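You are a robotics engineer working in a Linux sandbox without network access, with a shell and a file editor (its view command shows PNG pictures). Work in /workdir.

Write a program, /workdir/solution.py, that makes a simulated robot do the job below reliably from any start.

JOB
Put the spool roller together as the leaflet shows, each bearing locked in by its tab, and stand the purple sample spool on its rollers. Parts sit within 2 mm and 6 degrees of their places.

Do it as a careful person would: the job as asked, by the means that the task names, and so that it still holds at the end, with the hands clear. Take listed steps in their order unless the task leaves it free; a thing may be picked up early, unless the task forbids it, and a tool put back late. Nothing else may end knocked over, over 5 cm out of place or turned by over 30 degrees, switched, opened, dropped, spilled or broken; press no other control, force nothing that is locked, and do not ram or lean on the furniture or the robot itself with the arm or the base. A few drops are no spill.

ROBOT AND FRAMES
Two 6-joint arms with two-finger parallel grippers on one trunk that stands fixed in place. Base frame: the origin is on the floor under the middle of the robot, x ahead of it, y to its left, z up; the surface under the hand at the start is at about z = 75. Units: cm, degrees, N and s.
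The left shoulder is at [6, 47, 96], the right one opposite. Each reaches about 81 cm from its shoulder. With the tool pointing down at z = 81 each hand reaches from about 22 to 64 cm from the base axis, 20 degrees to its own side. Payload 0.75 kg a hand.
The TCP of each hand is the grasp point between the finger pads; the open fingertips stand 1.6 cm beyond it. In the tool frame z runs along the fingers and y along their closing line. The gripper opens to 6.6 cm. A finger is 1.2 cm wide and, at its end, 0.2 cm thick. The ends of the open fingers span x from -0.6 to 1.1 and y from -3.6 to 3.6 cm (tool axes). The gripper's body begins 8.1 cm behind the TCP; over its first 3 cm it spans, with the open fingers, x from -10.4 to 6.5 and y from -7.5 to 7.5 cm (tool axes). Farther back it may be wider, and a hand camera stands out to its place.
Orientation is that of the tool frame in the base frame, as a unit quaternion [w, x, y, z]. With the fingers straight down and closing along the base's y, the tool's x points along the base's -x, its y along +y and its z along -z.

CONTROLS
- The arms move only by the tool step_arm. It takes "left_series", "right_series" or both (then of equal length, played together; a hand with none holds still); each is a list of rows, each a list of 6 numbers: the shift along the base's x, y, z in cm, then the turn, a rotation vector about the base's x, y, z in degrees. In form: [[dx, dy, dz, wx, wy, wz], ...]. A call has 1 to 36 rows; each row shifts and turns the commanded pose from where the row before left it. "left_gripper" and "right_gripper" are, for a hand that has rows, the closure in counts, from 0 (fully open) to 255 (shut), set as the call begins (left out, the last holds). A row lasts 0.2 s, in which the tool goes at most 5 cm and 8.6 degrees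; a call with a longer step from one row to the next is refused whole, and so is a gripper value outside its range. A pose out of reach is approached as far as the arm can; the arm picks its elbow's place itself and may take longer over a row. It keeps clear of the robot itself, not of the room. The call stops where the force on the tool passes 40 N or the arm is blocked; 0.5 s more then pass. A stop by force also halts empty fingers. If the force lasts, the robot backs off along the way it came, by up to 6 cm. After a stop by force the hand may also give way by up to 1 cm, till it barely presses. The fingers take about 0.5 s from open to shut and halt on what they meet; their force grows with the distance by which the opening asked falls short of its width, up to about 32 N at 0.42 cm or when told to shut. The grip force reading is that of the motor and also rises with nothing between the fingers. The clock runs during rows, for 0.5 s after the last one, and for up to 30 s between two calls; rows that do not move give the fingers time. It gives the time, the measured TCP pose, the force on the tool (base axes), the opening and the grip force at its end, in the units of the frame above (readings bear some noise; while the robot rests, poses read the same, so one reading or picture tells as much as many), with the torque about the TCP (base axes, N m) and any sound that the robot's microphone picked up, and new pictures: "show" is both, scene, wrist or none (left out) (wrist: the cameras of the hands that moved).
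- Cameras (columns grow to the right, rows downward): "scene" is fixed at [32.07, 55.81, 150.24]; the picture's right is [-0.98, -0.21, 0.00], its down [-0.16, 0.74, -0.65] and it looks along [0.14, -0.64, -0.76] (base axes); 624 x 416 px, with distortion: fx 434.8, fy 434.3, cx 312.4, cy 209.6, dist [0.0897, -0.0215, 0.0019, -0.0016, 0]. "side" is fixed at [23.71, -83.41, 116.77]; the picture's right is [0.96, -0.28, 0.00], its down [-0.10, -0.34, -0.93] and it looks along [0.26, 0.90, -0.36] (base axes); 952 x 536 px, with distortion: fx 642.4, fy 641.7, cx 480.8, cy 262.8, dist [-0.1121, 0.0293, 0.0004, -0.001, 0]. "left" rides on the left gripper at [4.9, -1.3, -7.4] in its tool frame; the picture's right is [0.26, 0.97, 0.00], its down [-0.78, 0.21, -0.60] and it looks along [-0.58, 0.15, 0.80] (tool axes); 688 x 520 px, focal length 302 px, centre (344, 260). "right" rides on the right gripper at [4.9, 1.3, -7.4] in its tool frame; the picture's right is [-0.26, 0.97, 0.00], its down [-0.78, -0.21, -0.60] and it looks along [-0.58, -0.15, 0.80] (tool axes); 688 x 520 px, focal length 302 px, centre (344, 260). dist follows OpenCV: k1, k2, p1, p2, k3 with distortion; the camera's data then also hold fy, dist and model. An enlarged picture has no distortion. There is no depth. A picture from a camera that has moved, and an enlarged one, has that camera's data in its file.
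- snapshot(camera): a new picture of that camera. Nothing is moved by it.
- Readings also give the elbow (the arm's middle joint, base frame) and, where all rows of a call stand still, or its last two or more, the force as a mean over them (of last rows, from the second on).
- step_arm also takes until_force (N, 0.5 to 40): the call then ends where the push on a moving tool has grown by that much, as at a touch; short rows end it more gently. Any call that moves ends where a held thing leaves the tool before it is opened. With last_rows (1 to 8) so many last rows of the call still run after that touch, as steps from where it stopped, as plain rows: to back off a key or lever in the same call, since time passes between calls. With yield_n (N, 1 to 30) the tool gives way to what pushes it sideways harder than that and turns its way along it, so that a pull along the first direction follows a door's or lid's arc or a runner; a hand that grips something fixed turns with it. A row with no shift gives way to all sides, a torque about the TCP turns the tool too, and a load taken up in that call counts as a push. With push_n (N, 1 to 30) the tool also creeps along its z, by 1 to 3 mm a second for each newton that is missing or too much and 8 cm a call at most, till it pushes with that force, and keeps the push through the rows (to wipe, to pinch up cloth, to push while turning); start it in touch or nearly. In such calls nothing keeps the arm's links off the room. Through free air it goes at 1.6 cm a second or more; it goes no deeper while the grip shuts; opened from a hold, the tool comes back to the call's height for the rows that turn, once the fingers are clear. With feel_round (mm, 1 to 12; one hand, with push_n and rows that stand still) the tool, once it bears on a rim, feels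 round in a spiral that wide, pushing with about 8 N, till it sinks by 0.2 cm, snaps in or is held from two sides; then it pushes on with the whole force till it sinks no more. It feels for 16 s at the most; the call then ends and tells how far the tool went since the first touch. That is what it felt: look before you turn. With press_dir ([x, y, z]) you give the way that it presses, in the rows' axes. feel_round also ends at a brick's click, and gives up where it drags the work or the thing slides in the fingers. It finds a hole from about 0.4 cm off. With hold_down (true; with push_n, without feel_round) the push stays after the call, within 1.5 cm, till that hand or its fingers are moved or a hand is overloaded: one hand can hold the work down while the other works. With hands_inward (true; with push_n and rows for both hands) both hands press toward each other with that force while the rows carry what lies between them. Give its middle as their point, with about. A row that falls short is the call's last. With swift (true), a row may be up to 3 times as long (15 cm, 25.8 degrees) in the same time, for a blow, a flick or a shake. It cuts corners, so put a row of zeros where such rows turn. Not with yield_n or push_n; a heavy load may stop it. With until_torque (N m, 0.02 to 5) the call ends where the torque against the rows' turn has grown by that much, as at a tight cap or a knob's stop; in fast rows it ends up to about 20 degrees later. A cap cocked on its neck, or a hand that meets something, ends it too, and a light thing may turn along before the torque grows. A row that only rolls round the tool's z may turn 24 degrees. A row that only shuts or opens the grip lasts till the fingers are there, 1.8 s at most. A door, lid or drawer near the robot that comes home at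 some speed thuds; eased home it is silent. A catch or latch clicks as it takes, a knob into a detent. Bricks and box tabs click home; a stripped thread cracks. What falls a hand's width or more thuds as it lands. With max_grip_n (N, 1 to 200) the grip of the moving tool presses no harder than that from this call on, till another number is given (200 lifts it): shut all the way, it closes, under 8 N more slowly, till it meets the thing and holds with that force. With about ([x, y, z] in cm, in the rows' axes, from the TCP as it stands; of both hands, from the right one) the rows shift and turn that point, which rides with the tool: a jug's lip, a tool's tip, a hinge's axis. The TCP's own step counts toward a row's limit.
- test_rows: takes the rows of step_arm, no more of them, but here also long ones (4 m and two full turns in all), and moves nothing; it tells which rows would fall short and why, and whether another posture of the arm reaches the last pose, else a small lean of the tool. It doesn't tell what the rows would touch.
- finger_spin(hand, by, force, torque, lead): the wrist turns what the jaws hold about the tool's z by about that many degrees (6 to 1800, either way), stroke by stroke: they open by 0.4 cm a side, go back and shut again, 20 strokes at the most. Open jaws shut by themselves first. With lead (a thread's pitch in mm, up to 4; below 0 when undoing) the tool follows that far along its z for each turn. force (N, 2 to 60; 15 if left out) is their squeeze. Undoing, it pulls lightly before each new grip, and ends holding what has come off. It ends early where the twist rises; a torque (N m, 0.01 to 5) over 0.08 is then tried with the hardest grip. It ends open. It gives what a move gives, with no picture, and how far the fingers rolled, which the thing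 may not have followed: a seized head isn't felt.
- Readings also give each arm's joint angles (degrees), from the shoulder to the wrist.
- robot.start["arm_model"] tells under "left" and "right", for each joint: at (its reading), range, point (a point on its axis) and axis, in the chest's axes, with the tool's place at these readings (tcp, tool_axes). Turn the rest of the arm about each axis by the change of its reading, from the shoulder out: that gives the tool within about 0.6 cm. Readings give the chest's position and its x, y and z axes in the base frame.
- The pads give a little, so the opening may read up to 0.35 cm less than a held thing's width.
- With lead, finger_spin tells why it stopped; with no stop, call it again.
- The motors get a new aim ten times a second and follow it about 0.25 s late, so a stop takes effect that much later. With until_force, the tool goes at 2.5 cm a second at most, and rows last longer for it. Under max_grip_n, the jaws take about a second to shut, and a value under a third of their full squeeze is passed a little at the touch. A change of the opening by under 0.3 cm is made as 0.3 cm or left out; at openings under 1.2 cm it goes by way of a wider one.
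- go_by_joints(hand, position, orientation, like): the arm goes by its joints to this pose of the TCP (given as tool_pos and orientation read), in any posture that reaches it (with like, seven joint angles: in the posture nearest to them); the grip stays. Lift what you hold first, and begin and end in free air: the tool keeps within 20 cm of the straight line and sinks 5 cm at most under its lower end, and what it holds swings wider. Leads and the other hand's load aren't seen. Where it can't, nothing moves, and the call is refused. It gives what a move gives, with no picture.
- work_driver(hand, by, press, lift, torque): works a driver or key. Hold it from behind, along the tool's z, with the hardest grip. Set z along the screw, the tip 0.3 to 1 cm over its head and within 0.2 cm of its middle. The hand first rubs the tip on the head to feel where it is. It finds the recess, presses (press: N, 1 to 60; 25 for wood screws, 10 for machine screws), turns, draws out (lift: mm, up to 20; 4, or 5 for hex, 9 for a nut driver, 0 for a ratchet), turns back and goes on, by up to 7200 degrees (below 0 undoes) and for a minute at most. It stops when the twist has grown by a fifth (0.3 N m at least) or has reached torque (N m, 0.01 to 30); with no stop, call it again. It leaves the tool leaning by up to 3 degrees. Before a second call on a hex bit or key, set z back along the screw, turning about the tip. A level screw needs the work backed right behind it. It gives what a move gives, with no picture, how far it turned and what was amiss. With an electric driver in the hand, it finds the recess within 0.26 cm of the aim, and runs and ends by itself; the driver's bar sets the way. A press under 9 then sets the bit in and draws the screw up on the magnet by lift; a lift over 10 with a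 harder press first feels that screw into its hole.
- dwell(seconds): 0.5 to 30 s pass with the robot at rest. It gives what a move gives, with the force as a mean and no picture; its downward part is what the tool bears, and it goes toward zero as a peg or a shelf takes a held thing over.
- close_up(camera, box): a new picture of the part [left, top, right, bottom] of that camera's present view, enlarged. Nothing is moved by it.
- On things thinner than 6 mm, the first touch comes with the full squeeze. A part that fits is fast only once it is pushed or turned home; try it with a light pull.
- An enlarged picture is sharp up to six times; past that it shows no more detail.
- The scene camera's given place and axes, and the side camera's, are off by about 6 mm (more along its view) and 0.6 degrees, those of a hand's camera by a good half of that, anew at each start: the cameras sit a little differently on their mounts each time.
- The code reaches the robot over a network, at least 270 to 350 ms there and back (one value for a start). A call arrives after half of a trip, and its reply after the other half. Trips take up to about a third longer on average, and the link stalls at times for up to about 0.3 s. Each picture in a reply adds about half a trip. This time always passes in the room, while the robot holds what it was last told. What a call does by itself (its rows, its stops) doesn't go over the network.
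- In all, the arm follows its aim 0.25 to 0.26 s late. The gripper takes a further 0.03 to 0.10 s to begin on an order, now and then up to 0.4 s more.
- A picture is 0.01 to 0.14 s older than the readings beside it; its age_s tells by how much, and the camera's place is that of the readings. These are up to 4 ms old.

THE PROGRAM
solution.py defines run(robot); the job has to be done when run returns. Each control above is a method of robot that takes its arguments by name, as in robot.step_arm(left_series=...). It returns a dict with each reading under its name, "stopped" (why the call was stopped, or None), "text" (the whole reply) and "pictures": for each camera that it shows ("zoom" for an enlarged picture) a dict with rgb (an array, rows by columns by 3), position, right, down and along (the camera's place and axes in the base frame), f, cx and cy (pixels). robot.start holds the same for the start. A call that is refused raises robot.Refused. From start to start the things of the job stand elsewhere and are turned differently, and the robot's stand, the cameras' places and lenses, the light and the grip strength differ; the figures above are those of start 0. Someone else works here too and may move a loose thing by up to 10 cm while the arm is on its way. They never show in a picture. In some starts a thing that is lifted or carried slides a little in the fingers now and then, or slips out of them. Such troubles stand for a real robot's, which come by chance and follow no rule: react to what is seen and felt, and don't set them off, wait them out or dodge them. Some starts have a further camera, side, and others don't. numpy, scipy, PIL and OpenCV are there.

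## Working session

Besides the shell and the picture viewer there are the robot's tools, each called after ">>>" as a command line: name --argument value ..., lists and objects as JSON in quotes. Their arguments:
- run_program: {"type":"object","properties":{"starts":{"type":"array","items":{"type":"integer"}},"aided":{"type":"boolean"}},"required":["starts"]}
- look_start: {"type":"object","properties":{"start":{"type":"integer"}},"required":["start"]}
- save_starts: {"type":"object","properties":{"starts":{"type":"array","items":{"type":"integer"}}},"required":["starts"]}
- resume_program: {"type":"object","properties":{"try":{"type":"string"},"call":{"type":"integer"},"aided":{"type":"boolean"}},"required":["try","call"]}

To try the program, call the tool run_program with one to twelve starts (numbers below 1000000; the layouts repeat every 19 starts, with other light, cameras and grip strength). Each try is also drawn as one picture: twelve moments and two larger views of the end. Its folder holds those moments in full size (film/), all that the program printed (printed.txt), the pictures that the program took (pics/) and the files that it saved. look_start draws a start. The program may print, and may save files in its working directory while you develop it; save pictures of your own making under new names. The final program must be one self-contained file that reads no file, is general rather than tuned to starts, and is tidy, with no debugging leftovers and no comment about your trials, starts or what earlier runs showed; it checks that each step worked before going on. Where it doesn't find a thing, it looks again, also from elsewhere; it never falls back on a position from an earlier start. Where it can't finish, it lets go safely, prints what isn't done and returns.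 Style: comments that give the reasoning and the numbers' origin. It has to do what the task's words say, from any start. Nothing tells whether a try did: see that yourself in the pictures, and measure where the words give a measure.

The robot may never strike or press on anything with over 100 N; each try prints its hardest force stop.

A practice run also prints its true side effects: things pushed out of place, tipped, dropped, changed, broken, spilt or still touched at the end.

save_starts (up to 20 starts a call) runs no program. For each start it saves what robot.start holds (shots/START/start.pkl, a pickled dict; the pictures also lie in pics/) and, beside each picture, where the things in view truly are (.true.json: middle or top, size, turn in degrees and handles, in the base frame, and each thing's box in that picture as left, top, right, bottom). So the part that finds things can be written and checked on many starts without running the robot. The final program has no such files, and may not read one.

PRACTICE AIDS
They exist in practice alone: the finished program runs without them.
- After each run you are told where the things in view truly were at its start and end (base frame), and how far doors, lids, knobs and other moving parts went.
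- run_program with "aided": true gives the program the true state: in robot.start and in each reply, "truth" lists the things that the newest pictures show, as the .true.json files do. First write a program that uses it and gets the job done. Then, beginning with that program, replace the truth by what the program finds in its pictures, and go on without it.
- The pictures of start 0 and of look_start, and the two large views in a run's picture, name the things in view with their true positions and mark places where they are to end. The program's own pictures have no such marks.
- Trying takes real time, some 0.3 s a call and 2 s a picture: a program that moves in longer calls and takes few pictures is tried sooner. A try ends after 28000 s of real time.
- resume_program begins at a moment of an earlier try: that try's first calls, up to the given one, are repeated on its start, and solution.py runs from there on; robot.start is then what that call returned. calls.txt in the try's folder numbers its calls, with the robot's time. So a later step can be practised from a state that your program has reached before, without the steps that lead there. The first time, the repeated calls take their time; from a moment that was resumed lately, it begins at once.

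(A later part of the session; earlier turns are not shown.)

>>> run_program --starts '[172,173,174,175,176,177,178,179,180,181,182,183]'

```text
start 172: the program ran to its end; ended at 1686 s after 757 calls; force stops 0; side effects: none; picture: runs/048_start172/film.png
truly, at the start (base frame, cm): roller base middle [55.2, 6.9, 75.7], turned 79.0 degrees; side frame middle [45.3, 22.1, 77.9], turned 88.0 degrees; roller middle [51.8, 30.2, 76.7], turned -92.0 degrees; small bearing middle [40.5, 27.6, 76.5], turned -92.0 degrees; locking tab middle [40.2, 32.4, 77.2], turned -92.0 degrees; small bearing middle [45.5, 27.4, 76.5], turned -92.0 degrees; locking tab middle [45.7, 32.2, 77.2], turned -92.0 degrees; side frame middle [46.4, -9.5, 77.9], turned -86.0 degrees; roller middle [53.1, -17.4, 76.7], turned -86.0 degrees; small bearing middle [41.8, -15.2, 76.5], turned -86.0 degrees; locking tab middle [41.6, -20.0, 77.2], turned -86.0 degrees; small bearing middle [45.7, -16.7, 76.5], turned 98.0 degrees; locking tab middle [48.8, -24.0, 75.9], turned -21.0 degrees; filament guide middle [46.0, 42.4, 77.7], turned -92.0 degrees; sample spool middle [47.9, -30.6, 82.0], turned -86.0 degrees; spool tray middle [47.2, -21.9, 75.6], turned -86.0 degrees
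truly, at the end (base frame, cm): roller base middle [41.2, 4.1, 75.7], turned 89.0 degrees; side frame middle [41.4, 8.5, 77.9], turned 89.0 degrees; roller middle [38.2, 4.2, 78.8], turned -91.0 degrees; small bearing middle [38.3, 8.1, 78.8], turned -91.0 degrees; locking tab middle [44.4, 8.5, 80.0], turned -91.0 degrees; small bearing middle [44.4, 8.0, 78.8], turned -91.0 degrees; locking tab middle [38.3, 8.6, 80.0], turned -91.0 degrees; side frame middle [41.2, -0.2, 77.9], turned -91.0 degrees; roller middle [44.3, 4.1, 78.8], turned -91.0 degrees; small bearing middle [38.2, 0.4, 78.8], turned 89.0 degrees; locking tab middle [38.2, -0.1, 80.0], turned -91.0 degrees; small bearing middle [44.2, 0.3, 78.8], turned -91.0 degrees; locking tab middle [44.2, -0.3, 80.0], turned 89.0 degrees; filament guide middle [46.9, 4.0, 77.7], turned -91.0 degrees; sample spool middle [41.3, 4.0, 85.5], turned -91.0 degrees; roller tray middle [45.7, 34.4, 75.6], turned -92.0 degrees
Trying again: stopped in row 9 (left hand): the held thing left the tool; the commanded pose is now the measured one
The spool roller is put together, and the spool stands on its rollers.

start 173: the program ran to its end; ended at 1751 s after 817 calls; force stops 0; side effects: none; picture: runs/048_start173/film.png
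truly, at the start (base frame, cm): roller base middle [62.9, -7.7, 75.7], turned -74.0 degrees; side frame middle [49.7, 8.3, 77.9], turned 90.0 degrees; roller middle [55.9, 16.6, 76.7], turned -90.0 degrees; small bearing middle [44.7, 13.7, 76.5], turned -90.0 degrees; locking tab middle [44.2, 18.5, 77.2], turned -90.0 degrees; small bearing middle [49.7, 13.7, 76.5], turned -90.0 degrees; locking tab middle [49.7, 18.5, 77.2], turned -90.0 degrees; side frame middle [52.9, -23.8, 77.9], turned -93.0 degrees; roller middle [58.8, -32.4, 76.7], turned -93.0 degrees; small bearing middle [47.7, -28.9, 76.5], turned -93.0 degrees; locking tab middle [47.0, -33.7, 77.2], turned -93.0 degrees; small bearing middle [54.2, -30.8, 76.5], turned 57.0 degrees; locking tab middle [50.7, -39.4, 75.9], turned -27.0 degrees; filament guide middle [49.7, 28.7, 77.7], turned -90.0 degrees; sample spool middle [52.1, -44.9, 82.0], turned -93.0 degrees; spool tray middle [52.4, -36.1, 75.6], turned -93.0 degrees
truly, at the end (base frame, cm): roller base middle [46.1, -5.4, 75.7], turned -87.0 degrees; side frame middle [45.8, -1.2, 77.9], turned 93.0 degrees; roller middle [49.1, -5.3, 78.8], turned 93.0 degrees; small bearing middle [48.9, -1.5, 78.8], turned -87.0 degrees; locking tab middle [48.8, -1.0, 80.0], turned -87.0 degrees; small bearing middle [42.8, -1.8, 78.8], turned -87.0 degrees; locking tab middle [42.8, -1.3, 80.0], turned -87.0 degrees; side frame middle [46.2, -9.7, 77.9], turned -87.0 degrees; roller middle [43.0, -5.6, 78.8], turned 93.0 degrees; small bearing middle [43.2, -9.4, 78.8], turned 93.0 degrees; locking tab middle [43.3, -10.0, 80.0], turned -87.0 degrees; locking tab middle [49.3, -9.7, 80.0], turned 93.0 degrees; filament guide middle [40.5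, -5.7, 77.7], turned -87.0 degrees; sample spool middle [46.0, -5.5, 85.5], turned -87.0 degrees; spool tray middle [52.4, -36.1, 75.6], turned -93.0 degrees; roller tray middle [49.8, 20.6, 75.6], turned -90.0 degrees
Trying again: the fingers shut to the wrong width for the roller
Trying again: the roller does not go in
Trying again: the roller does not go down
The spool roller is put together, and the spool stands on its rollers.

start 174: the program ran to its end; ended at 1581 s after 729 calls; force stops 0; side effects: none; picture: runs/048_start174/film.png
truly, at the start (base frame, cm): roller base middle [36.0, -3.9, 75.7], turned -88.0 degrees; side frame middle [32.6, 10.0, 77.9], turned 94.0 degrees; roller middle [38.1, 18.7, 76.7], turned -86.0 degrees; small bearing middle [27.2, 14.9, 76.5], turned -86.0 degrees; locking tab middle [26.3, 19.7, 77.2], turned -86.0 degrees; small bearing middle [32.2, 15.3, 76.5], turned -86.0 degrees; locking tab middle [31.8, 20.1, 77.2], turned -86.0 degrees; side frame middle [31.8, -19.2, 77.9], turned -90.0 degrees; roller middle [38.3, -26.5, 76.7], turned -177.0 degrees; small bearing middle [26.8, -24.5, 76.5], turned -90.0 degrees; locking tab middle [26.3, -29.3, 77.2], turned -90.0 degrees; small bearing middle [31.0, -22.9, 76.5], turned 93.0 degrees; locking tab middle [35.0, -34.5, 75.9], turned -26.0 degrees; filament guide middle [31.1, 30.2, 77.7], turned -86.0 degrees; sample spool middle [31.9, -40.3, 82.0], turned -90.0 degrees; spool tray middle [31.8, -31.5, 75.6], turned -90.0 degrees
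truly, at the end (base frame, cm): 
truly, parts that move: brass insert slides from 0 (shut) to 3 (open) mm: 0 at the start, 0 to 0 on the way, 0 at the end; insert press knob slides from 0 (shut) to 75 (open) mm: -0 at the start, -0 to -0 on the way, -0 at the end
Trying again: the tab does not find the face of the frame
Trying again: the tab does not sit right
Trying again: no grasp suits the tab
Trying again: no grasp suits the tab
Trying again: no grasp suits the tab
Trying again: no grasp suits the tab
Trying again: no grasp suits the tab
Trying again: no grasp suits the tab
Trying again: no grasp suits the tab
Trying again: no grasp suits the tab
Trying again: no grasp suits the tab
Trying again: no grasp suits the tab
Not in place: 1 x tab, 1 x guide, 1 x spool

start 175: the program ran to its end; ended at 581 s after 245 calls; force stops 0; side effects: none; picture: runs/048_start175/film.png
truly, at the start (base frame, cm): roller base middle [45.2, -7.2, 75.7], turned 81.0 degrees; side frame middle [45.9, 6.6, 77.9], turned 93.0 degrees; roller middle [51.7, 15.3, 76.7], turned -87.0 degrees; small bearing middle [40.7, 11.7, 76.5], turned -87.0 degrees; locking tab middle [39.9, 16.5, 77.2], turned -87.0 degrees; small bearing middle [45.7, 12.0, 76.5], turned -87.0 degrees; locking tab middle [45.4, 16.8, 77.2], turned -87.0 degrees; side frame middle [48.1, -25.0, 77.9], turned -93.0 degrees; roller middle [55.9, -32.1, 76.7], turned -83.0 degrees; small bearing middle [42.8, -30.1, 76.5], turned -93.0 degrees; locking tab middle [41.5, -38.6, 75.9], turned -63.0 degrees; small bearing middle [49.7, -33.0, 76.5], turned -144.0 degrees; locking tab middle [46.3, -39.2, 75.9], turned 132.0 degrees; filament guide middle [44.9, 27.0, 77.7], turned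 -87.0 degrees; sample spool middle [47.0, -46.1, 82.0], turned -93.0 degrees; roller tray middle [45.3, 19.0, 75.6], turned -87.0 degrees
truly, at the end (base frame, cm): roller base middle [42.2, -7.5, 75.7], turned -90.0 degrees; side frame middle [42.2, -3.2, 77.9], turned 90.0 degrees; roller middle [51.7, 15.3, 76.7], turned -87.0 degrees; small bearing middle [40.6, 11.8, 76.5], turned -87.0 degrees; locking tab middle [39.9, 16.6, 77.2], turned -87.0 degrees; small bearing middle [45.6, 12.0, 76.5], turned -87.0 degrees; locking tab middle [45.4, 16.8, 77.2], turned -87.0 degrees; side frame middle [48.2, -26.9, 76.6], turned 86.0 degrees; roller middle [55.9, -32.1, 76.7], turned -83.0 degrees; small bearing middle [42.8, -30.1, 76.5], turned -93.0 degrees; locking tab middle [41.5, -38.6, 75.9], turned -63.0 degrees; small bearing middle [49.7, -33.0, 76.5], turned -144.0 degrees; locking tab middle [46.3, -39.2, 75.9], turned 132.0 degrees; filament guide middle [44.9, 27.0, 77.7], turned -87.0 degrees; sample spool middle [47.0, -46.1, 82.0], turned -93.0 degrees; spool tray middle [47.4, -37.3, 75.6], turned -93.0 degrees
Trying again: stopped in row 6 (left hand): the held thing left the tool; the commanded pose is now the measured one
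Trying again: stopped in row 8 (right hand): the held thing left the tool; the commanded pose is now the measured one
Trying again: no grasp suits the frame
Trying again: no grasp suits the frame
Trying again: no grasp suits the frame
Trying again: no grasp suits the frame
Trying again: no grasp suits the frame
Trying again: no grasp suits the frame
Trying again: no grasp suits the frame
Trying again: no grasp suits the frame
Trying again: no grasp suits the frame
Not in place: 1 x frame, 2 x roller, 4 x bearing, 4 x tab, 1 x guide, 1 x spool

start 176: the program ran to its end; ended at 1692 s after 773 calls; force stops 0; side effects: none; picture: runs/048_start176/film.png
truly, at the start (base frame, cm): roller base middle [41.5, -13.9, 75.7], turned -107.0 degrees; side frame middle [43.7, 0.8, 77.9], turned 89.0 degrees; roller middle [50.0, 9.0, 76.7], turned -91.0 degrees; small bearing middle [38.7, 6.2, 76.5], turned -91.0 degrees; locking tab middle [38.4, 11.0, 77.2], turned -91.0 degrees; small bearing middle [43.7, 6.1, 76.5], turned -91.0 degrees; locking tab middle [43.9, 10.9, 77.2], turned -91.0 degrees; side frame middle [41.0, -29.1, 77.9], turned -87.0 degrees; roller middle [47.6, -37.2, 76.7], turned -87.0 degrees; small bearing middle [36.2, -34.7, 76.5], turned -87.0 degrees; locking tab middle [36.0, -39.5, 77.2], turned -87.0 degrees; small bearing middle [41.2, -34.4, 76.5], turned -87.0 degrees; locking tab middle [41.5, -39.2, 77.2], turned -87.0 degrees; filament guide middle [44.1, 21.1, 77.7], turned -91.0 degrees; sample spool middle [42.1, -50.2, 82.0], turned -87.0 degrees; roller tray middle [43.9, 13.1, 75.6], turned -91.0 degrees
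truly, at the end (base frame, cm): roller base middle [37.0, -12.1, 75.7], turned -90.0 degrees; side frame middle [37.0, -16.3, 77.9], turned -90.0 degrees; roller middle [40.1, -12.1, 78.8], turned -90.0 degrees; small bearing middle [40.0, -16.0, 78.8], turned -90.0 degrees; locking tab middle [40.0, -7.7, 80.0], turned -90.0 degrees; small bearing middle [40.1, -8.3, 78.8], turned -90.0 degrees; locking tab middle [34.1, -7.7, 80.0], turned -90.0 degrees; side frame middle [37.1, -7.8, 77.9], turned 90.0 degrees; roller middle [34.0, -12.0, 78.8], turned 90.0 degrees; small bearing middle [34.0, -8.2, 78.8], turned -90.0 degrees; locking tab middle [40.0, -16.5, 80.0], turned -90.0 degrees; small bearing middle [34.0, -15.9, 78.8], turned 89.0 degrees; locking tab middle [34.0, -16.4, 80.0], turned 90.0 degrees; filament guide middle [31.5, -12.0, 77.7], turned -90.0 degrees; sample spool middle [37.0, -12.0, 85.5], turned 90.0 degrees; spool tray middle [41.8, -41.4, 75.6], turned -88.0 degrees
Trying again: the guide has slid
Trying again: the guide sits badly in the fingers
Trying again: the guide sits badly in the fingers
The spool roller is put together, and the spool stands on its rollers.

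start 177: the program ran to its end; ended at 1669 s after 790 calls; force stops 0; side effects: none; picture: runs/048_start177/film.png
truly, at the start (base frame, cm): roller base middle [52.9, -3.5, 75.7], turned 178.0 degrees; side frame middle [46.8, 10.2, 77.9], turned 89.0 degrees; roller middle [53.1, 18.5, 76.7], turned -91.0 degrees; small bearing middle [41.9, 15.7, 76.5], turned -91.0 degrees; locking tab middle [41.5, 20.5, 77.2], turned -91.0 degrees; small bearing middle [46.9, 15.6, 76.5], turned -91.0 degrees; locking tab middle [46.9, 20.4, 77.2], turned -91.0 degrees; side frame middle [46.8, -19.2, 77.9], turned -90.0 degrees; roller middle [53.0, -27.5, 76.7], turned -90.0 degrees; small bearing middle [41.0, -22.7, 76.5], turned 144.0 degrees; locking tab middle [41.3, -29.3, 77.2], turned -90.0 degrees; small bearing middle [46.8, -24.5, 76.5], turned -90.0 degrees; locking tab middle [44.3, -32.5, 75.9], turned -76.0 degrees; filament guide middle [47.1, 30.6, 77.7], turned -91.0 degrees; sample spool middle [46.9, -40.3, 82.0], turned -90.0 degrees; spool tray middle [46.8, -31.5, 75.6], turned -90.0 degrees
truly, at the end (base frame, cm): roller base middle [43.2, -2.8, 75.7], turned -88.0 degrees; side frame middle [43.1, 1.5, 77.9], turned 92.0 degrees; roller middle [46.3, -2.8, 78.8], turned -88.0 degrees; small bearing middle [46.2, 1.1, 78.8], turned -88.0 degrees; locking tab middle [46.1, 1.6, 80.0], turned -88.0 degrees; small bearing middle [40.1, 0.9, 78.8], turned -88.0 degrees; locking tab middle [40.1, 1.4, 80.0], turned -88.0 degrees; side frame middle [43.4, -7.1, 77.9], turned -88.0 degrees; roller middle [40.2, -3.0, 78.8], turned 92.0 degrees; small bearing middle [40.3, -6.8, 78.8], turned -88.0 degrees; locking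 tab middle [40.4, -7.3, 80.0], turned -88.0 degrees; locking tab middle [46.4, -7.1, 80.0], turned 92.0 degrees; filament guide middle [37.7, -3.0, 77.7], turned -88.0 degrees; sample spool middle [43.2, -3.0, 85.5], turned -89.0 degrees; spool tray middle [47.0, -31.5, 75.6], turned -90.0 degrees; roller tray middle [47.0, 22.6, 75.6], turned -91.0 degrees
Trying again: the roller does not go in
The spool roller is put together, and the spool stands on its rollers.

start 178: the program ran to its end; ended at 1860 s after 853 calls; force stops 0; side effects: none; picture: runs/048_start178/film.png
truly, at the start (base frame, cm): roller base middle [50.1, -4.6, 75.7], turned 72.0 degrees; side frame middle [51.7, 10.5, 77.9], turned 95.0 degrees; roller middle [57.1, 19.4, 76.7], turned -85.0 degrees; small bearing middle [46.2, 15.4, 76.5], turned -85.0 degrees; locking tab middle [45.3, 20.1, 77.2], turned -85.0 degrees; small bearing middle [51.2, 15.8, 76.5], turned -85.0 degrees; locking tab middle [50.8, 20.6, 77.2], turned -85.0 degrees; side frame middle [51.8, -19.2, 77.9], turned -90.0 degrees; roller middle [58.0, -27.5, 76.7], turned -90.0 degrees; small bearing middle [46.8, -26.6, 76.5], turned 52.0 degrees; locking tab middle [46.3, -29.3, 77.2], turned -90.0 degrees; small bearing middle [53.6, -24.6, 76.5], turned 1.0 degrees; locking tab middle [53.7, -30.4, 76.3], turned 121.0 degrees; filament guide middle [49.9, 30.8, 77.7], turned -85.0 degrees; sample spool middle [51.9, -40.3, 82.0], turned -90.0 degrees; roller tray middle [50.6, 22.8, 75.6], turned -85.0 degrees
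truly, at the end (base frame, cm): roller base middle [48.3, -2.9, 75.7], turned -89.0 degrees; side frame middle [48.3, 1.5, 77.9], turned 91.0 degrees; roller middle [51.4, -2.8, 78.8], turned -89.0 degrees; small bearing middle [51.3, 1.0, 78.8], turned -89.0 degrees; locking tab middle [51.3, 1.6, 80.0], turned -89.0 degrees; small bearing middle [45.3, 0.9, 78.8], turned -89.0 degrees; locking tab middle [45.3, 1.5, 80.0], turned -89.0 degrees; side frame middle [48.4, -7.1, 77.9], turned -89.0 degrees; roller middle [45.3, -2.9, 78.8], turned 91.0 degrees; small bearing middle [51.4, -6.6, 78.8], turned -89.0 degrees; locking tab middle [45.5, -7.3, 80.0], turned -89.0 degrees; small bearing middle [45.4, -6.7, 78.8], turned 90.0 degrees; locking tab middle [51.4, -7.1, 80.0], turned 91.0 degrees; filament guide middle [42.7, -2.9, 77.7], turned -89.0 degrees; sample spool middle [48.4, -2.7, 85.5], turned -89.0 degrees; spool tray middle [51.9, -31.5, 75.6], turned -90.0 degrees
Trying again: a bearing does not go home
The spool roller is put together, and the spool stands on its rollers.

start 179: the program ran to its end; ended at 1650 s after 764 calls; force stops 0; side effects: none; picture: runs/048_start179/film.png
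truly, at the start (base frame, cm): roller base middle [43.4, -0.5, 75.7], turned -92.0 degrees; side frame middle [34.6, 12.4, 77.9], turned 91.0 degrees; roller middle [40.7, 20.9, 76.7], turned -89.0 degrees; small bearing middle [29.5, 17.7, 76.5], turned -89.0 degrees; locking tab middle [28.9, 22.4, 77.2], turned -89.0 degrees; small bearing middle [34.5, 17.8, 76.5], turned -89.0 degrees; locking tab middle [34.4, 22.6, 77.2], turned -89.0 degrees; side frame middle [36.8, -14.2, 77.9], turned -90.0 degrees; roller middle [43.0, -22.5, 76.7], turned -90.0 degrees; small bearing middle [31.8, -19.5, 76.5], turned -90.0 degrees; locking tab middle [31.3, -24.3, 77.2], turned -90.0 degrees; small bearing middle [39.3, -20.9, 76.5], turned 76.0 degrees; locking tab middle [33.9, -29.0, 75.9], turned 159.0 degrees; filament guide middle [34.2, 32.7, 77.7], turned -89.0 degrees; sample spool middle [36.9, -35.3, 82.0], turned -90.0 degrees; spool tray middle [36.8, -26.5, 75.6], turned -90.0 degrees
truly, at the end (base frame, cm): roller base middle [34.3, 0.4, 75.7], turned -90.0 degrees; side frame middle [34.3, 4.7, 77.9], turned 90.0 degrees; roller middle [31.3, 0.4, 78.8], turned -90.0 degrees; small bearing middle [31.3, 4.2, 78.8], turned 90.0 degrees; locking tab middle [37.4, 4.8, 80.0], turned -90.0 degrees; small bearing middle [37.3, 4.3, 78.8], turned 90.0 degrees; locking tab middle [31.4, 4.7, 80.0], turned -90.0 degrees; side frame middle [34.3, -3.9, 77.9], turned -90.0 degrees; roller middle [37.3, 0.4, 78.8], turned 90.0 degrees; small bearing middle [31.3, -3.5, 78.8], turned 90.0 degrees; locking tab middle [37.3, -4.0, 80.0], turned -90.0 degrees; small bearing middle [37.3, -3.5, 78.8], turned -90.0 degrees; locking tab middle [31.3, -4.0,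 80.0], turned 90.0 degrees; filament guide middle [28.7, 0.4, 77.7], turned -91.0 degrees; sample spool middle [34.3, 0.4, 85.5], turned 90.0 degrees; spool tray middle [36.7, -26.4, 75.6], turned -90.0 degrees
truly, parts that move: brass insert slides from 0 (shut) to 3 (open) mm: 0 at the start, 0 to 0 on the way, 0 at the end
Trying again: the spool is held off its place
Trying again: the spool does not show between the fingers
Trying again: the spool does not show between the fingers
The spool roller is put together, and the spool stands on its rollers.

start 180: the program ran to its end; ended at 1452 s after 692 calls; force stops 0; side effects: none; picture: runs/048_start180/film.png
truly, at the start (base frame, cm): roller base middle [35.3, -0.3, 75.7], turned -85.0 degrees; side frame middle [32.7, 12.9, 77.9], turned 88.0 degrees; roller middle [39.1, 21.0, 76.7], turned -92.0 degrees; small bearing middle [27.8, 18.4, 76.5], turned -92.0 degrees; locking tab middle [27.5, 23.2, 77.2], turned -92.0 degrees; small bearing middle [32.8, 18.2, 76.5], turned -92.0 degrees; locking tab middle [33.0, 23.0, 77.2], turned -92.0 degrees; side frame middle [32.0, -15.2, 77.9], turned -91.0 degrees; roller middle [38.1, -23.6, 76.7], turned -91.0 degrees; small bearing middle [26.9, -20.4, 76.5], turned -91.0 degrees; locking tab middle [26.3, -25.2, 77.2], turned -91.0 degrees; small bearing middle [31.9, -20.5, 76.5], turned -91.0 degrees; locking tab middle [31.8, -25.3, 77.2], turned -91.0 degrees; filament guide middle [33.3, 33.2, 77.7], turned -92.0 degrees; sample spool middle [31.7, -36.3, 82.0], turned -91.0 degrees; roller tray middle [33.0, 25.2, 75.6], turned -92.0 degrees
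truly, at the end (base frame, cm): roller base middle [35.8, -0.2, 75.7], turned -85.0 degrees; side frame middle [35.5, 4.1, 77.9], turned 95.0 degrees; roller middle [38.9, 0.0, 78.8], turned -85.0 degrees; small bearing middle [38.5, 3.8, 78.8], turned 95.0 degrees; locking tab middle [32.5, 3.9, 80.0], turned -85.0 degrees; small bearing middle [32.5, 3.3, 78.8], turned -85.0 degrees; locking tab middle [38.5, 4.4, 80.0], turned -85.0 degrees; side frame middle [36.2, -4.5, 77.9], turned -85.0 degrees; roller middle [32.8, -0.4, 78.8], turned 95.0 degrees; small bearing middle [39.2, -3.8, 78.8], turned 95.0 degrees; locking tab middle [39.2, -4.3, 80.0], turned -85.0 degrees; small bearing middle [33.2, -4.3, 78.8], turned 95.0 degrees; locking tab middle [33.2, -4.8, 80.0], turned 95.0 degrees; filament guide middle [30.3, -0.7, 77.7], turned 95.0 degrees; sample spool middle [35.8, -0.2, 85.5], turned 95.0 degrees; spool tray middle [31.8, -27.6, 75.6], turned -91.0 degrees
truly, parts that move: insert press knob slides from 0 (shut) to 75 (open) mm: -0 at the start, -0 to -0 on the way, -0 at the end
The spool roller is put together, and the spool stands on its rollers.

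start 181: the program ran to its end; ended at 1547 s after 709 calls; force stops 0; side effects: none; picture: runs/048_start181/film.png
truly, at the start (base frame, cm): roller base middle [52.9, -7.8, 75.7], turned 165.0 degrees; side frame middle [48.6, 7.3, 77.9], turned 90.0 degrees; roller middle [54.7, 15.7, 76.7], turned -90.0 degrees; small bearing middle [43.5, 12.6, 76.5], turned -90.0 degrees; locking tab middle [43.0, 17.4, 77.2], turned -90.0 degrees; small bearing middle [48.5, 12.6, 76.5], turned -90.0 degrees; locking tab middle [48.5, 17.4, 77.2], turned -90.0 degrees; side frame middle [46.8, -24.2, 77.9], turned -90.0 degrees; roller middle [53.0, -32.5, 76.7], turned -90.0 degrees; small bearing middle [41.8, -29.5, 76.5], turned -90.0 degrees; locking tab middle [41.3, -34.3, 77.2], turned -90.0 degrees; small bearing middle [46.8, -29.5, 76.5], turned -90.0 degrees; locking tab middle [46.8, -34.3, 77.2], turned -90.0 degrees; filament guide middle [48.5, 27.6, 77.7], turned -90.0 degrees; sample spool middle [46.7, -46.3, 82.0], turned -86.0 degrees; roller tray middle [48.5, 19.6, 75.6], turned -90.0 degrees
truly, at the end (base frame, cm): roller base middle [42.8, -6.3, 75.7], turned -89.0 degrees; side frame middle [42.7, -2.0, 77.9], turned 91.0 degrees; roller middle [45.8, -6.3, 78.8], turned -89.0 degrees; small bearing middle [45.8, -2.5, 78.8], turned -89.0 degrees; locking tab middle [45.7, -1.9, 80.0], turned -89.0 degrees; small bearing middle [39.7, -2.5, 78.8], turned -89.0 degrees; locking tab middle [39.8, -2.0, 80.0], turned -89.0 degrees; side frame middle [42.8, -10.6, 77.9], turned -89.0 degrees; roller middle [39.7, -6.4, 78.8], turned 90.0 degrees; small bearing middle [39.8, -10.2, 78.8], turned -89.0 degrees;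 locking tab middle [45.8, -10.7, 80.0], turned -89.0 degrees; locking tab middle [39.8, -10.8, 80.0], turned 91.0 degrees; filament guide middle [37.2, -6.4, 77.7], turned -89.0 degrees; sample spool middle [42.8, -6.3, 85.5], turned 90.0 degrees; spool tray middle [46.5, -36.5, 75.6], turned -90.0 degrees; roller tray middle [48.6, 19.6, 75.6], turned -90.0 degrees
The spool roller is put together, and the spool stands on its rollers.

start 182: the program ran to its end; ended at 1611 s after 779 calls; force stops 0; side effects: none; picture: runs/048_start182/film.png
truly, at the start (base frame, cm): roller base middle [55.5, 5.1, 75.7], turned -163.0 degrees; side frame middle [45.4, 19.0, 77.9], turned 90.0 degrees; roller middle [51.7, 27.3, 76.7], turned -90.0 degrees; small bearing middle [40.4, 24.4, 76.5], turned -90.0 degrees; locking tab middle [40.0, 29.2, 77.2], turned -90.0 degrees; small bearing middle [45.4, 24.4, 76.5], turned -90.0 degrees; locking tab middle [45.5, 29.2, 77.2], turned -90.0 degrees; side frame middle [46.8, -9.2, 77.9], turned -90.0 degrees; roller middle [53.0, -17.5, 76.7], turned -90.0 degrees; small bearing middle [41.8, -14.5, 76.5], turned -90.0 degrees; locking tab middle [44.4, -23.6, 75.9], turned 140.0 degrees; small bearing middle [46.8, -14.5, 76.5], turned -90.0 degrees; locking tab middle [46.8, -19.3, 77.2], turned -90.0 degrees; filament guide middle [45.5, 39.4, 77.7], turned -90.0 degrees; sample spool middle [46.9, -30.3, 82.0], turned -90.0 degrees; roller tray middle [45.5, 31.4, 75.6], turned -90.0 degrees
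truly, at the end (base frame, cm): roller base middle [41.6, 3.6, 75.7], turned -91.0 degrees; side frame middle [41.7, 7.9, 77.9], turned 89.0 degrees; roller middle [38.6, 3.6, 78.8], turned -91.0 degrees; small bearing middle [44.7, 7.5, 78.8], turned -91.0 degrees; locking tab middle [44.7, 8.0, 80.0], turned -91.0 degrees; small bearing middle [38.7, 7.5, 78.8], turned -91.0 degrees; locking tab middle [38.7, 8.0, 80.0], turned -91.0 degrees; side frame middle [41.6, -0.7, 77.9], turned -91.0 degrees; roller middle [44.7, 3.5, 78.8], turned -91.0 degrees; small bearing middle [38.6, -0.2, 78.8], turned 89.0 degrees; locking tab middle [44.6, -0.8, 80.0], turned 89.0 degrees; small bearing middle [44.6, -0.3, 78.8], turned 89.0 degrees; locking tab middle [38.6, -0.7, 80.0], turned 89.0 degrees; filament guide middle [36.0, 3.7, 77.7], turned -91.0 degrees; sample spool middle [41.6, 3.8, 85.5], turned -91.0 degrees; roller tray middle [45.9, 32.2, 75.6], turned -89.0 degrees
Trying again: the frame does not go in
The spool roller is put together, and the spool stands on its rollers.

start 183: the program ran to its end; ended at 1732 s after 765 calls; force stops 0; side effects: none; picture: runs/048_start183/film.png
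truly, at the start (base frame, cm): roller base middle [35.7, -11.0, 75.7], turned -100.0 degrees; side frame middle [30.8, 4.5, 77.9], turned 91.0 degrees; roller middle [36.8, 13.0, 76.7], turned -89.0 degrees; small bearing middle [25.7, 9.8, 76.5], turned -89.0 degrees; locking tab middle [25.1, 14.6, 77.2], turned -89.0 degrees; small bearing middle [30.7, 9.9, 76.5], turned -89.0 degrees; locking tab middle [30.6, 14.7, 77.2], turned -89.0 degrees; side frame middle [33.1, -25.0, 77.9], turned -93.0 degrees; roller middle [38.9, -33.6, 76.7], turned -93.0 degrees; small bearing middle [27.8, -30.1, 76.5], turned -93.0 degrees; locking tab middle [27.0, -39.7, 75.9], turned 107.0 degrees; small bearing middle [33.0, -37.1, 76.5], turned -137.0 degrees; locking tab middle [35.0, -40.9, 75.9], turned 115.0 degrees; filament guide middle [30.4, 24.9, 77.7], turned -89.0 degrees; sample spool middle [32.2, -46.2, 82.0], turned -93.0 degrees; roller tray middle [30.5, 16.9, 75.6], turned -89.0 degrees
truly, at the end (base frame, cm): roller base middle [33.8, -8.7, 75.7], turned -92.0 degrees; side frame middle [33.7, -13.0, 77.9], turned -92.0 degrees; roller middle [36.9, -8.7, 78.8], turned -92.0 degrees; small bearing middle [36.7, -12.6, 78.8], turned -92.0 degrees; locking tab middle [37.0, -4.4, 80.0], turned 88.0 degrees; small bearing middle [30.9, -4.8, 78.8], turned 88.0 degrees; locking tab middle [31.0, -4.2, 80.0], turned -92.0 degrees; side frame middle [34.0, -4.4, 77.9], turned 88.0 degrees; roller middle [30.8, -8.6, 78.8], turned 88.0 degrees; small bearing middle [30.7, -12.4, 78.8], turned 88.0 degrees; locking tab middle [30.7, -12.9, 80.0], turned 88.0 degrees; small bearing middle [37.0, -4.9, 78.8], turned -92.0 degrees; locking tab middle [36.7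, -13.1, 80.0], turned 88.0 degrees; filament guide middle [28.2, -8.5, 77.7], turned -90.0 degrees; sample spool middle [33.8, -8.6, 85.5], turned -92.0 degrees; spool tray middle [32.5, -37.3, 75.6], turned -92.0 degrees
truly, parts that move: brass insert slides from 0 (shut) to 3 (open) mm: 0 at the start, 0 to 0 on the way, 0 at the end
The spool roller is put together, and the spool stands on its rollers.
```

View /workdir/runs/048_start174/film.png

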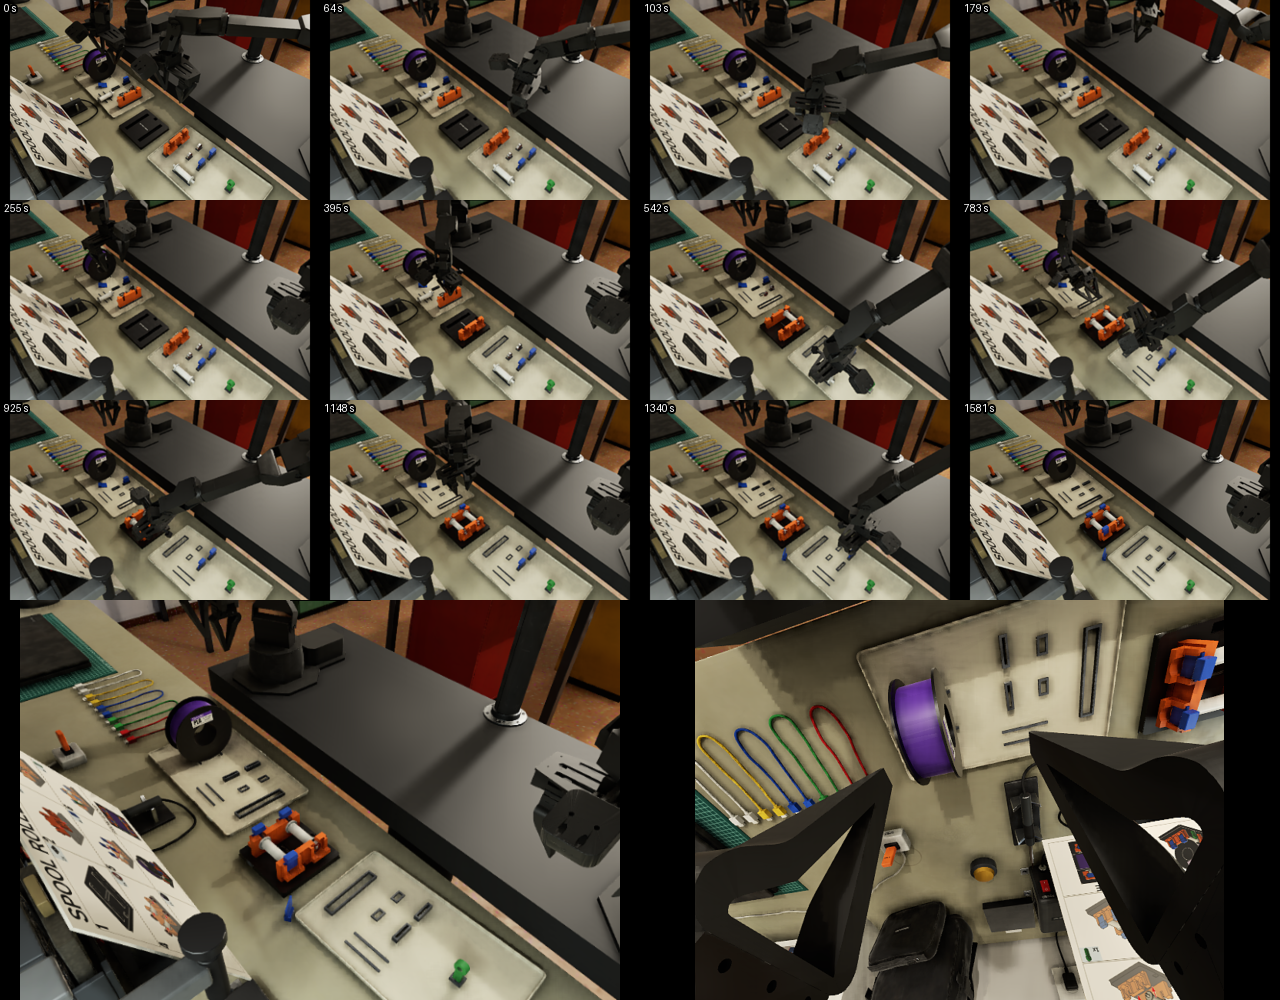

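View /workdir/runs/048_start175/film.png

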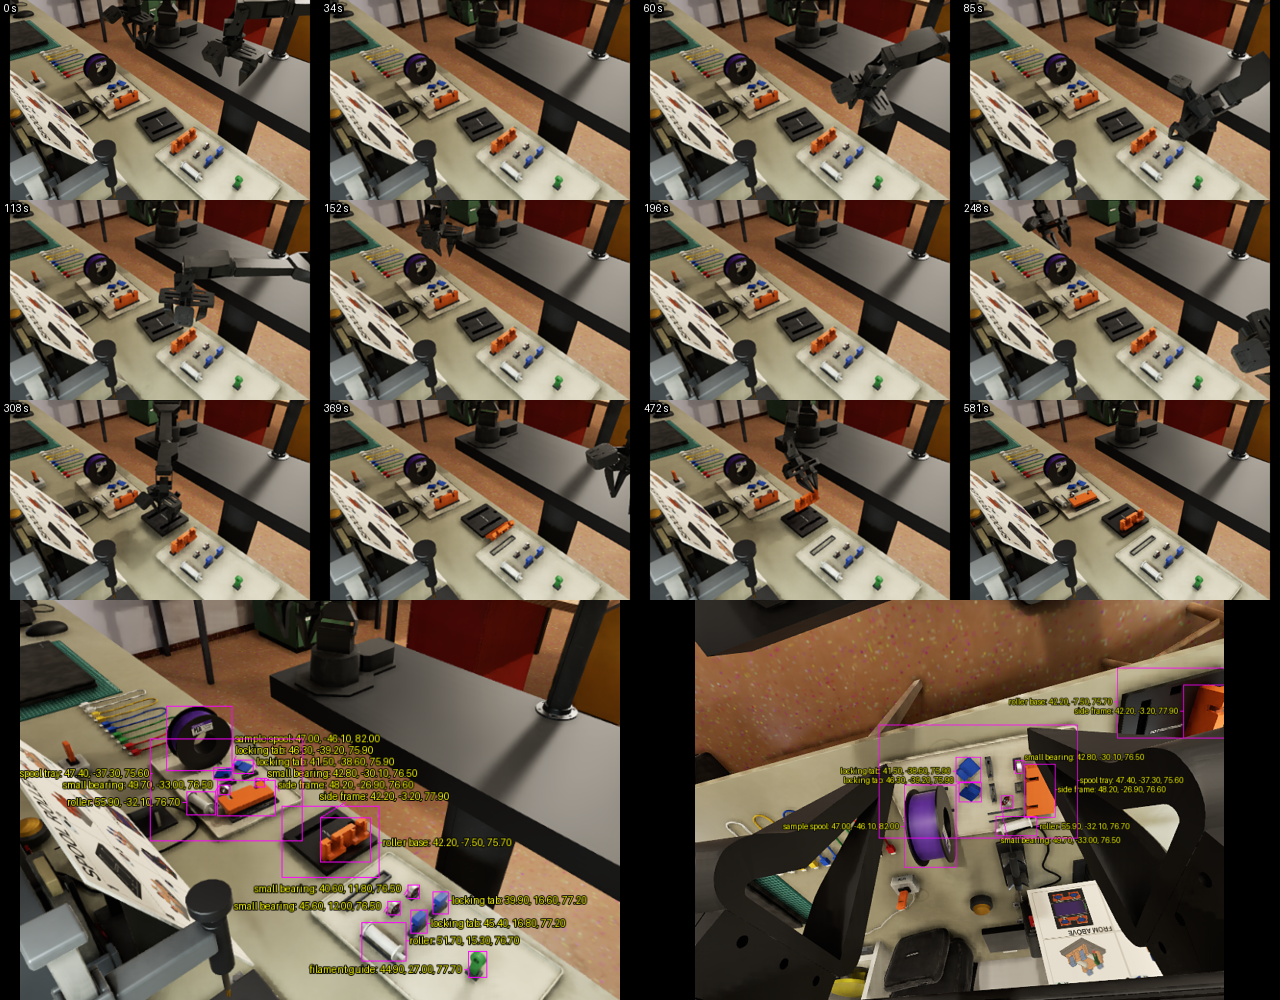

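```bash
cd /workdir; cp solution.py dev/solution_048.py; wc -l dev/src/*; ls runs/048_start174 runs/048_start175; ls runs/048_start174/pics | tail -5
```

```text
   122 dev/src/10_geo.py
   381 dev/src/20_shapes.py
   280 dev/src/30_arm.py
   286 dev/src/40_vision.py
   140 dev/src/50_kinds.py
    67 dev/src/60_calib.py
   308 dev/src/70_cell.py
   181 dev/src/80_plan.py
   201 dev/src/85_hands.py
   581 dev/src/90_job.py
  2547 total
runs/048_start174:
calls.txt
film
film.png
pics
printed.txt
solution.py

runs/048_start175:
calls.txt
film
film.png
pics
printed.txt
solution.py
784_zoom.png
788_zoom.json
788_zoom.png
789_zoom.json
789_zoom.png
```

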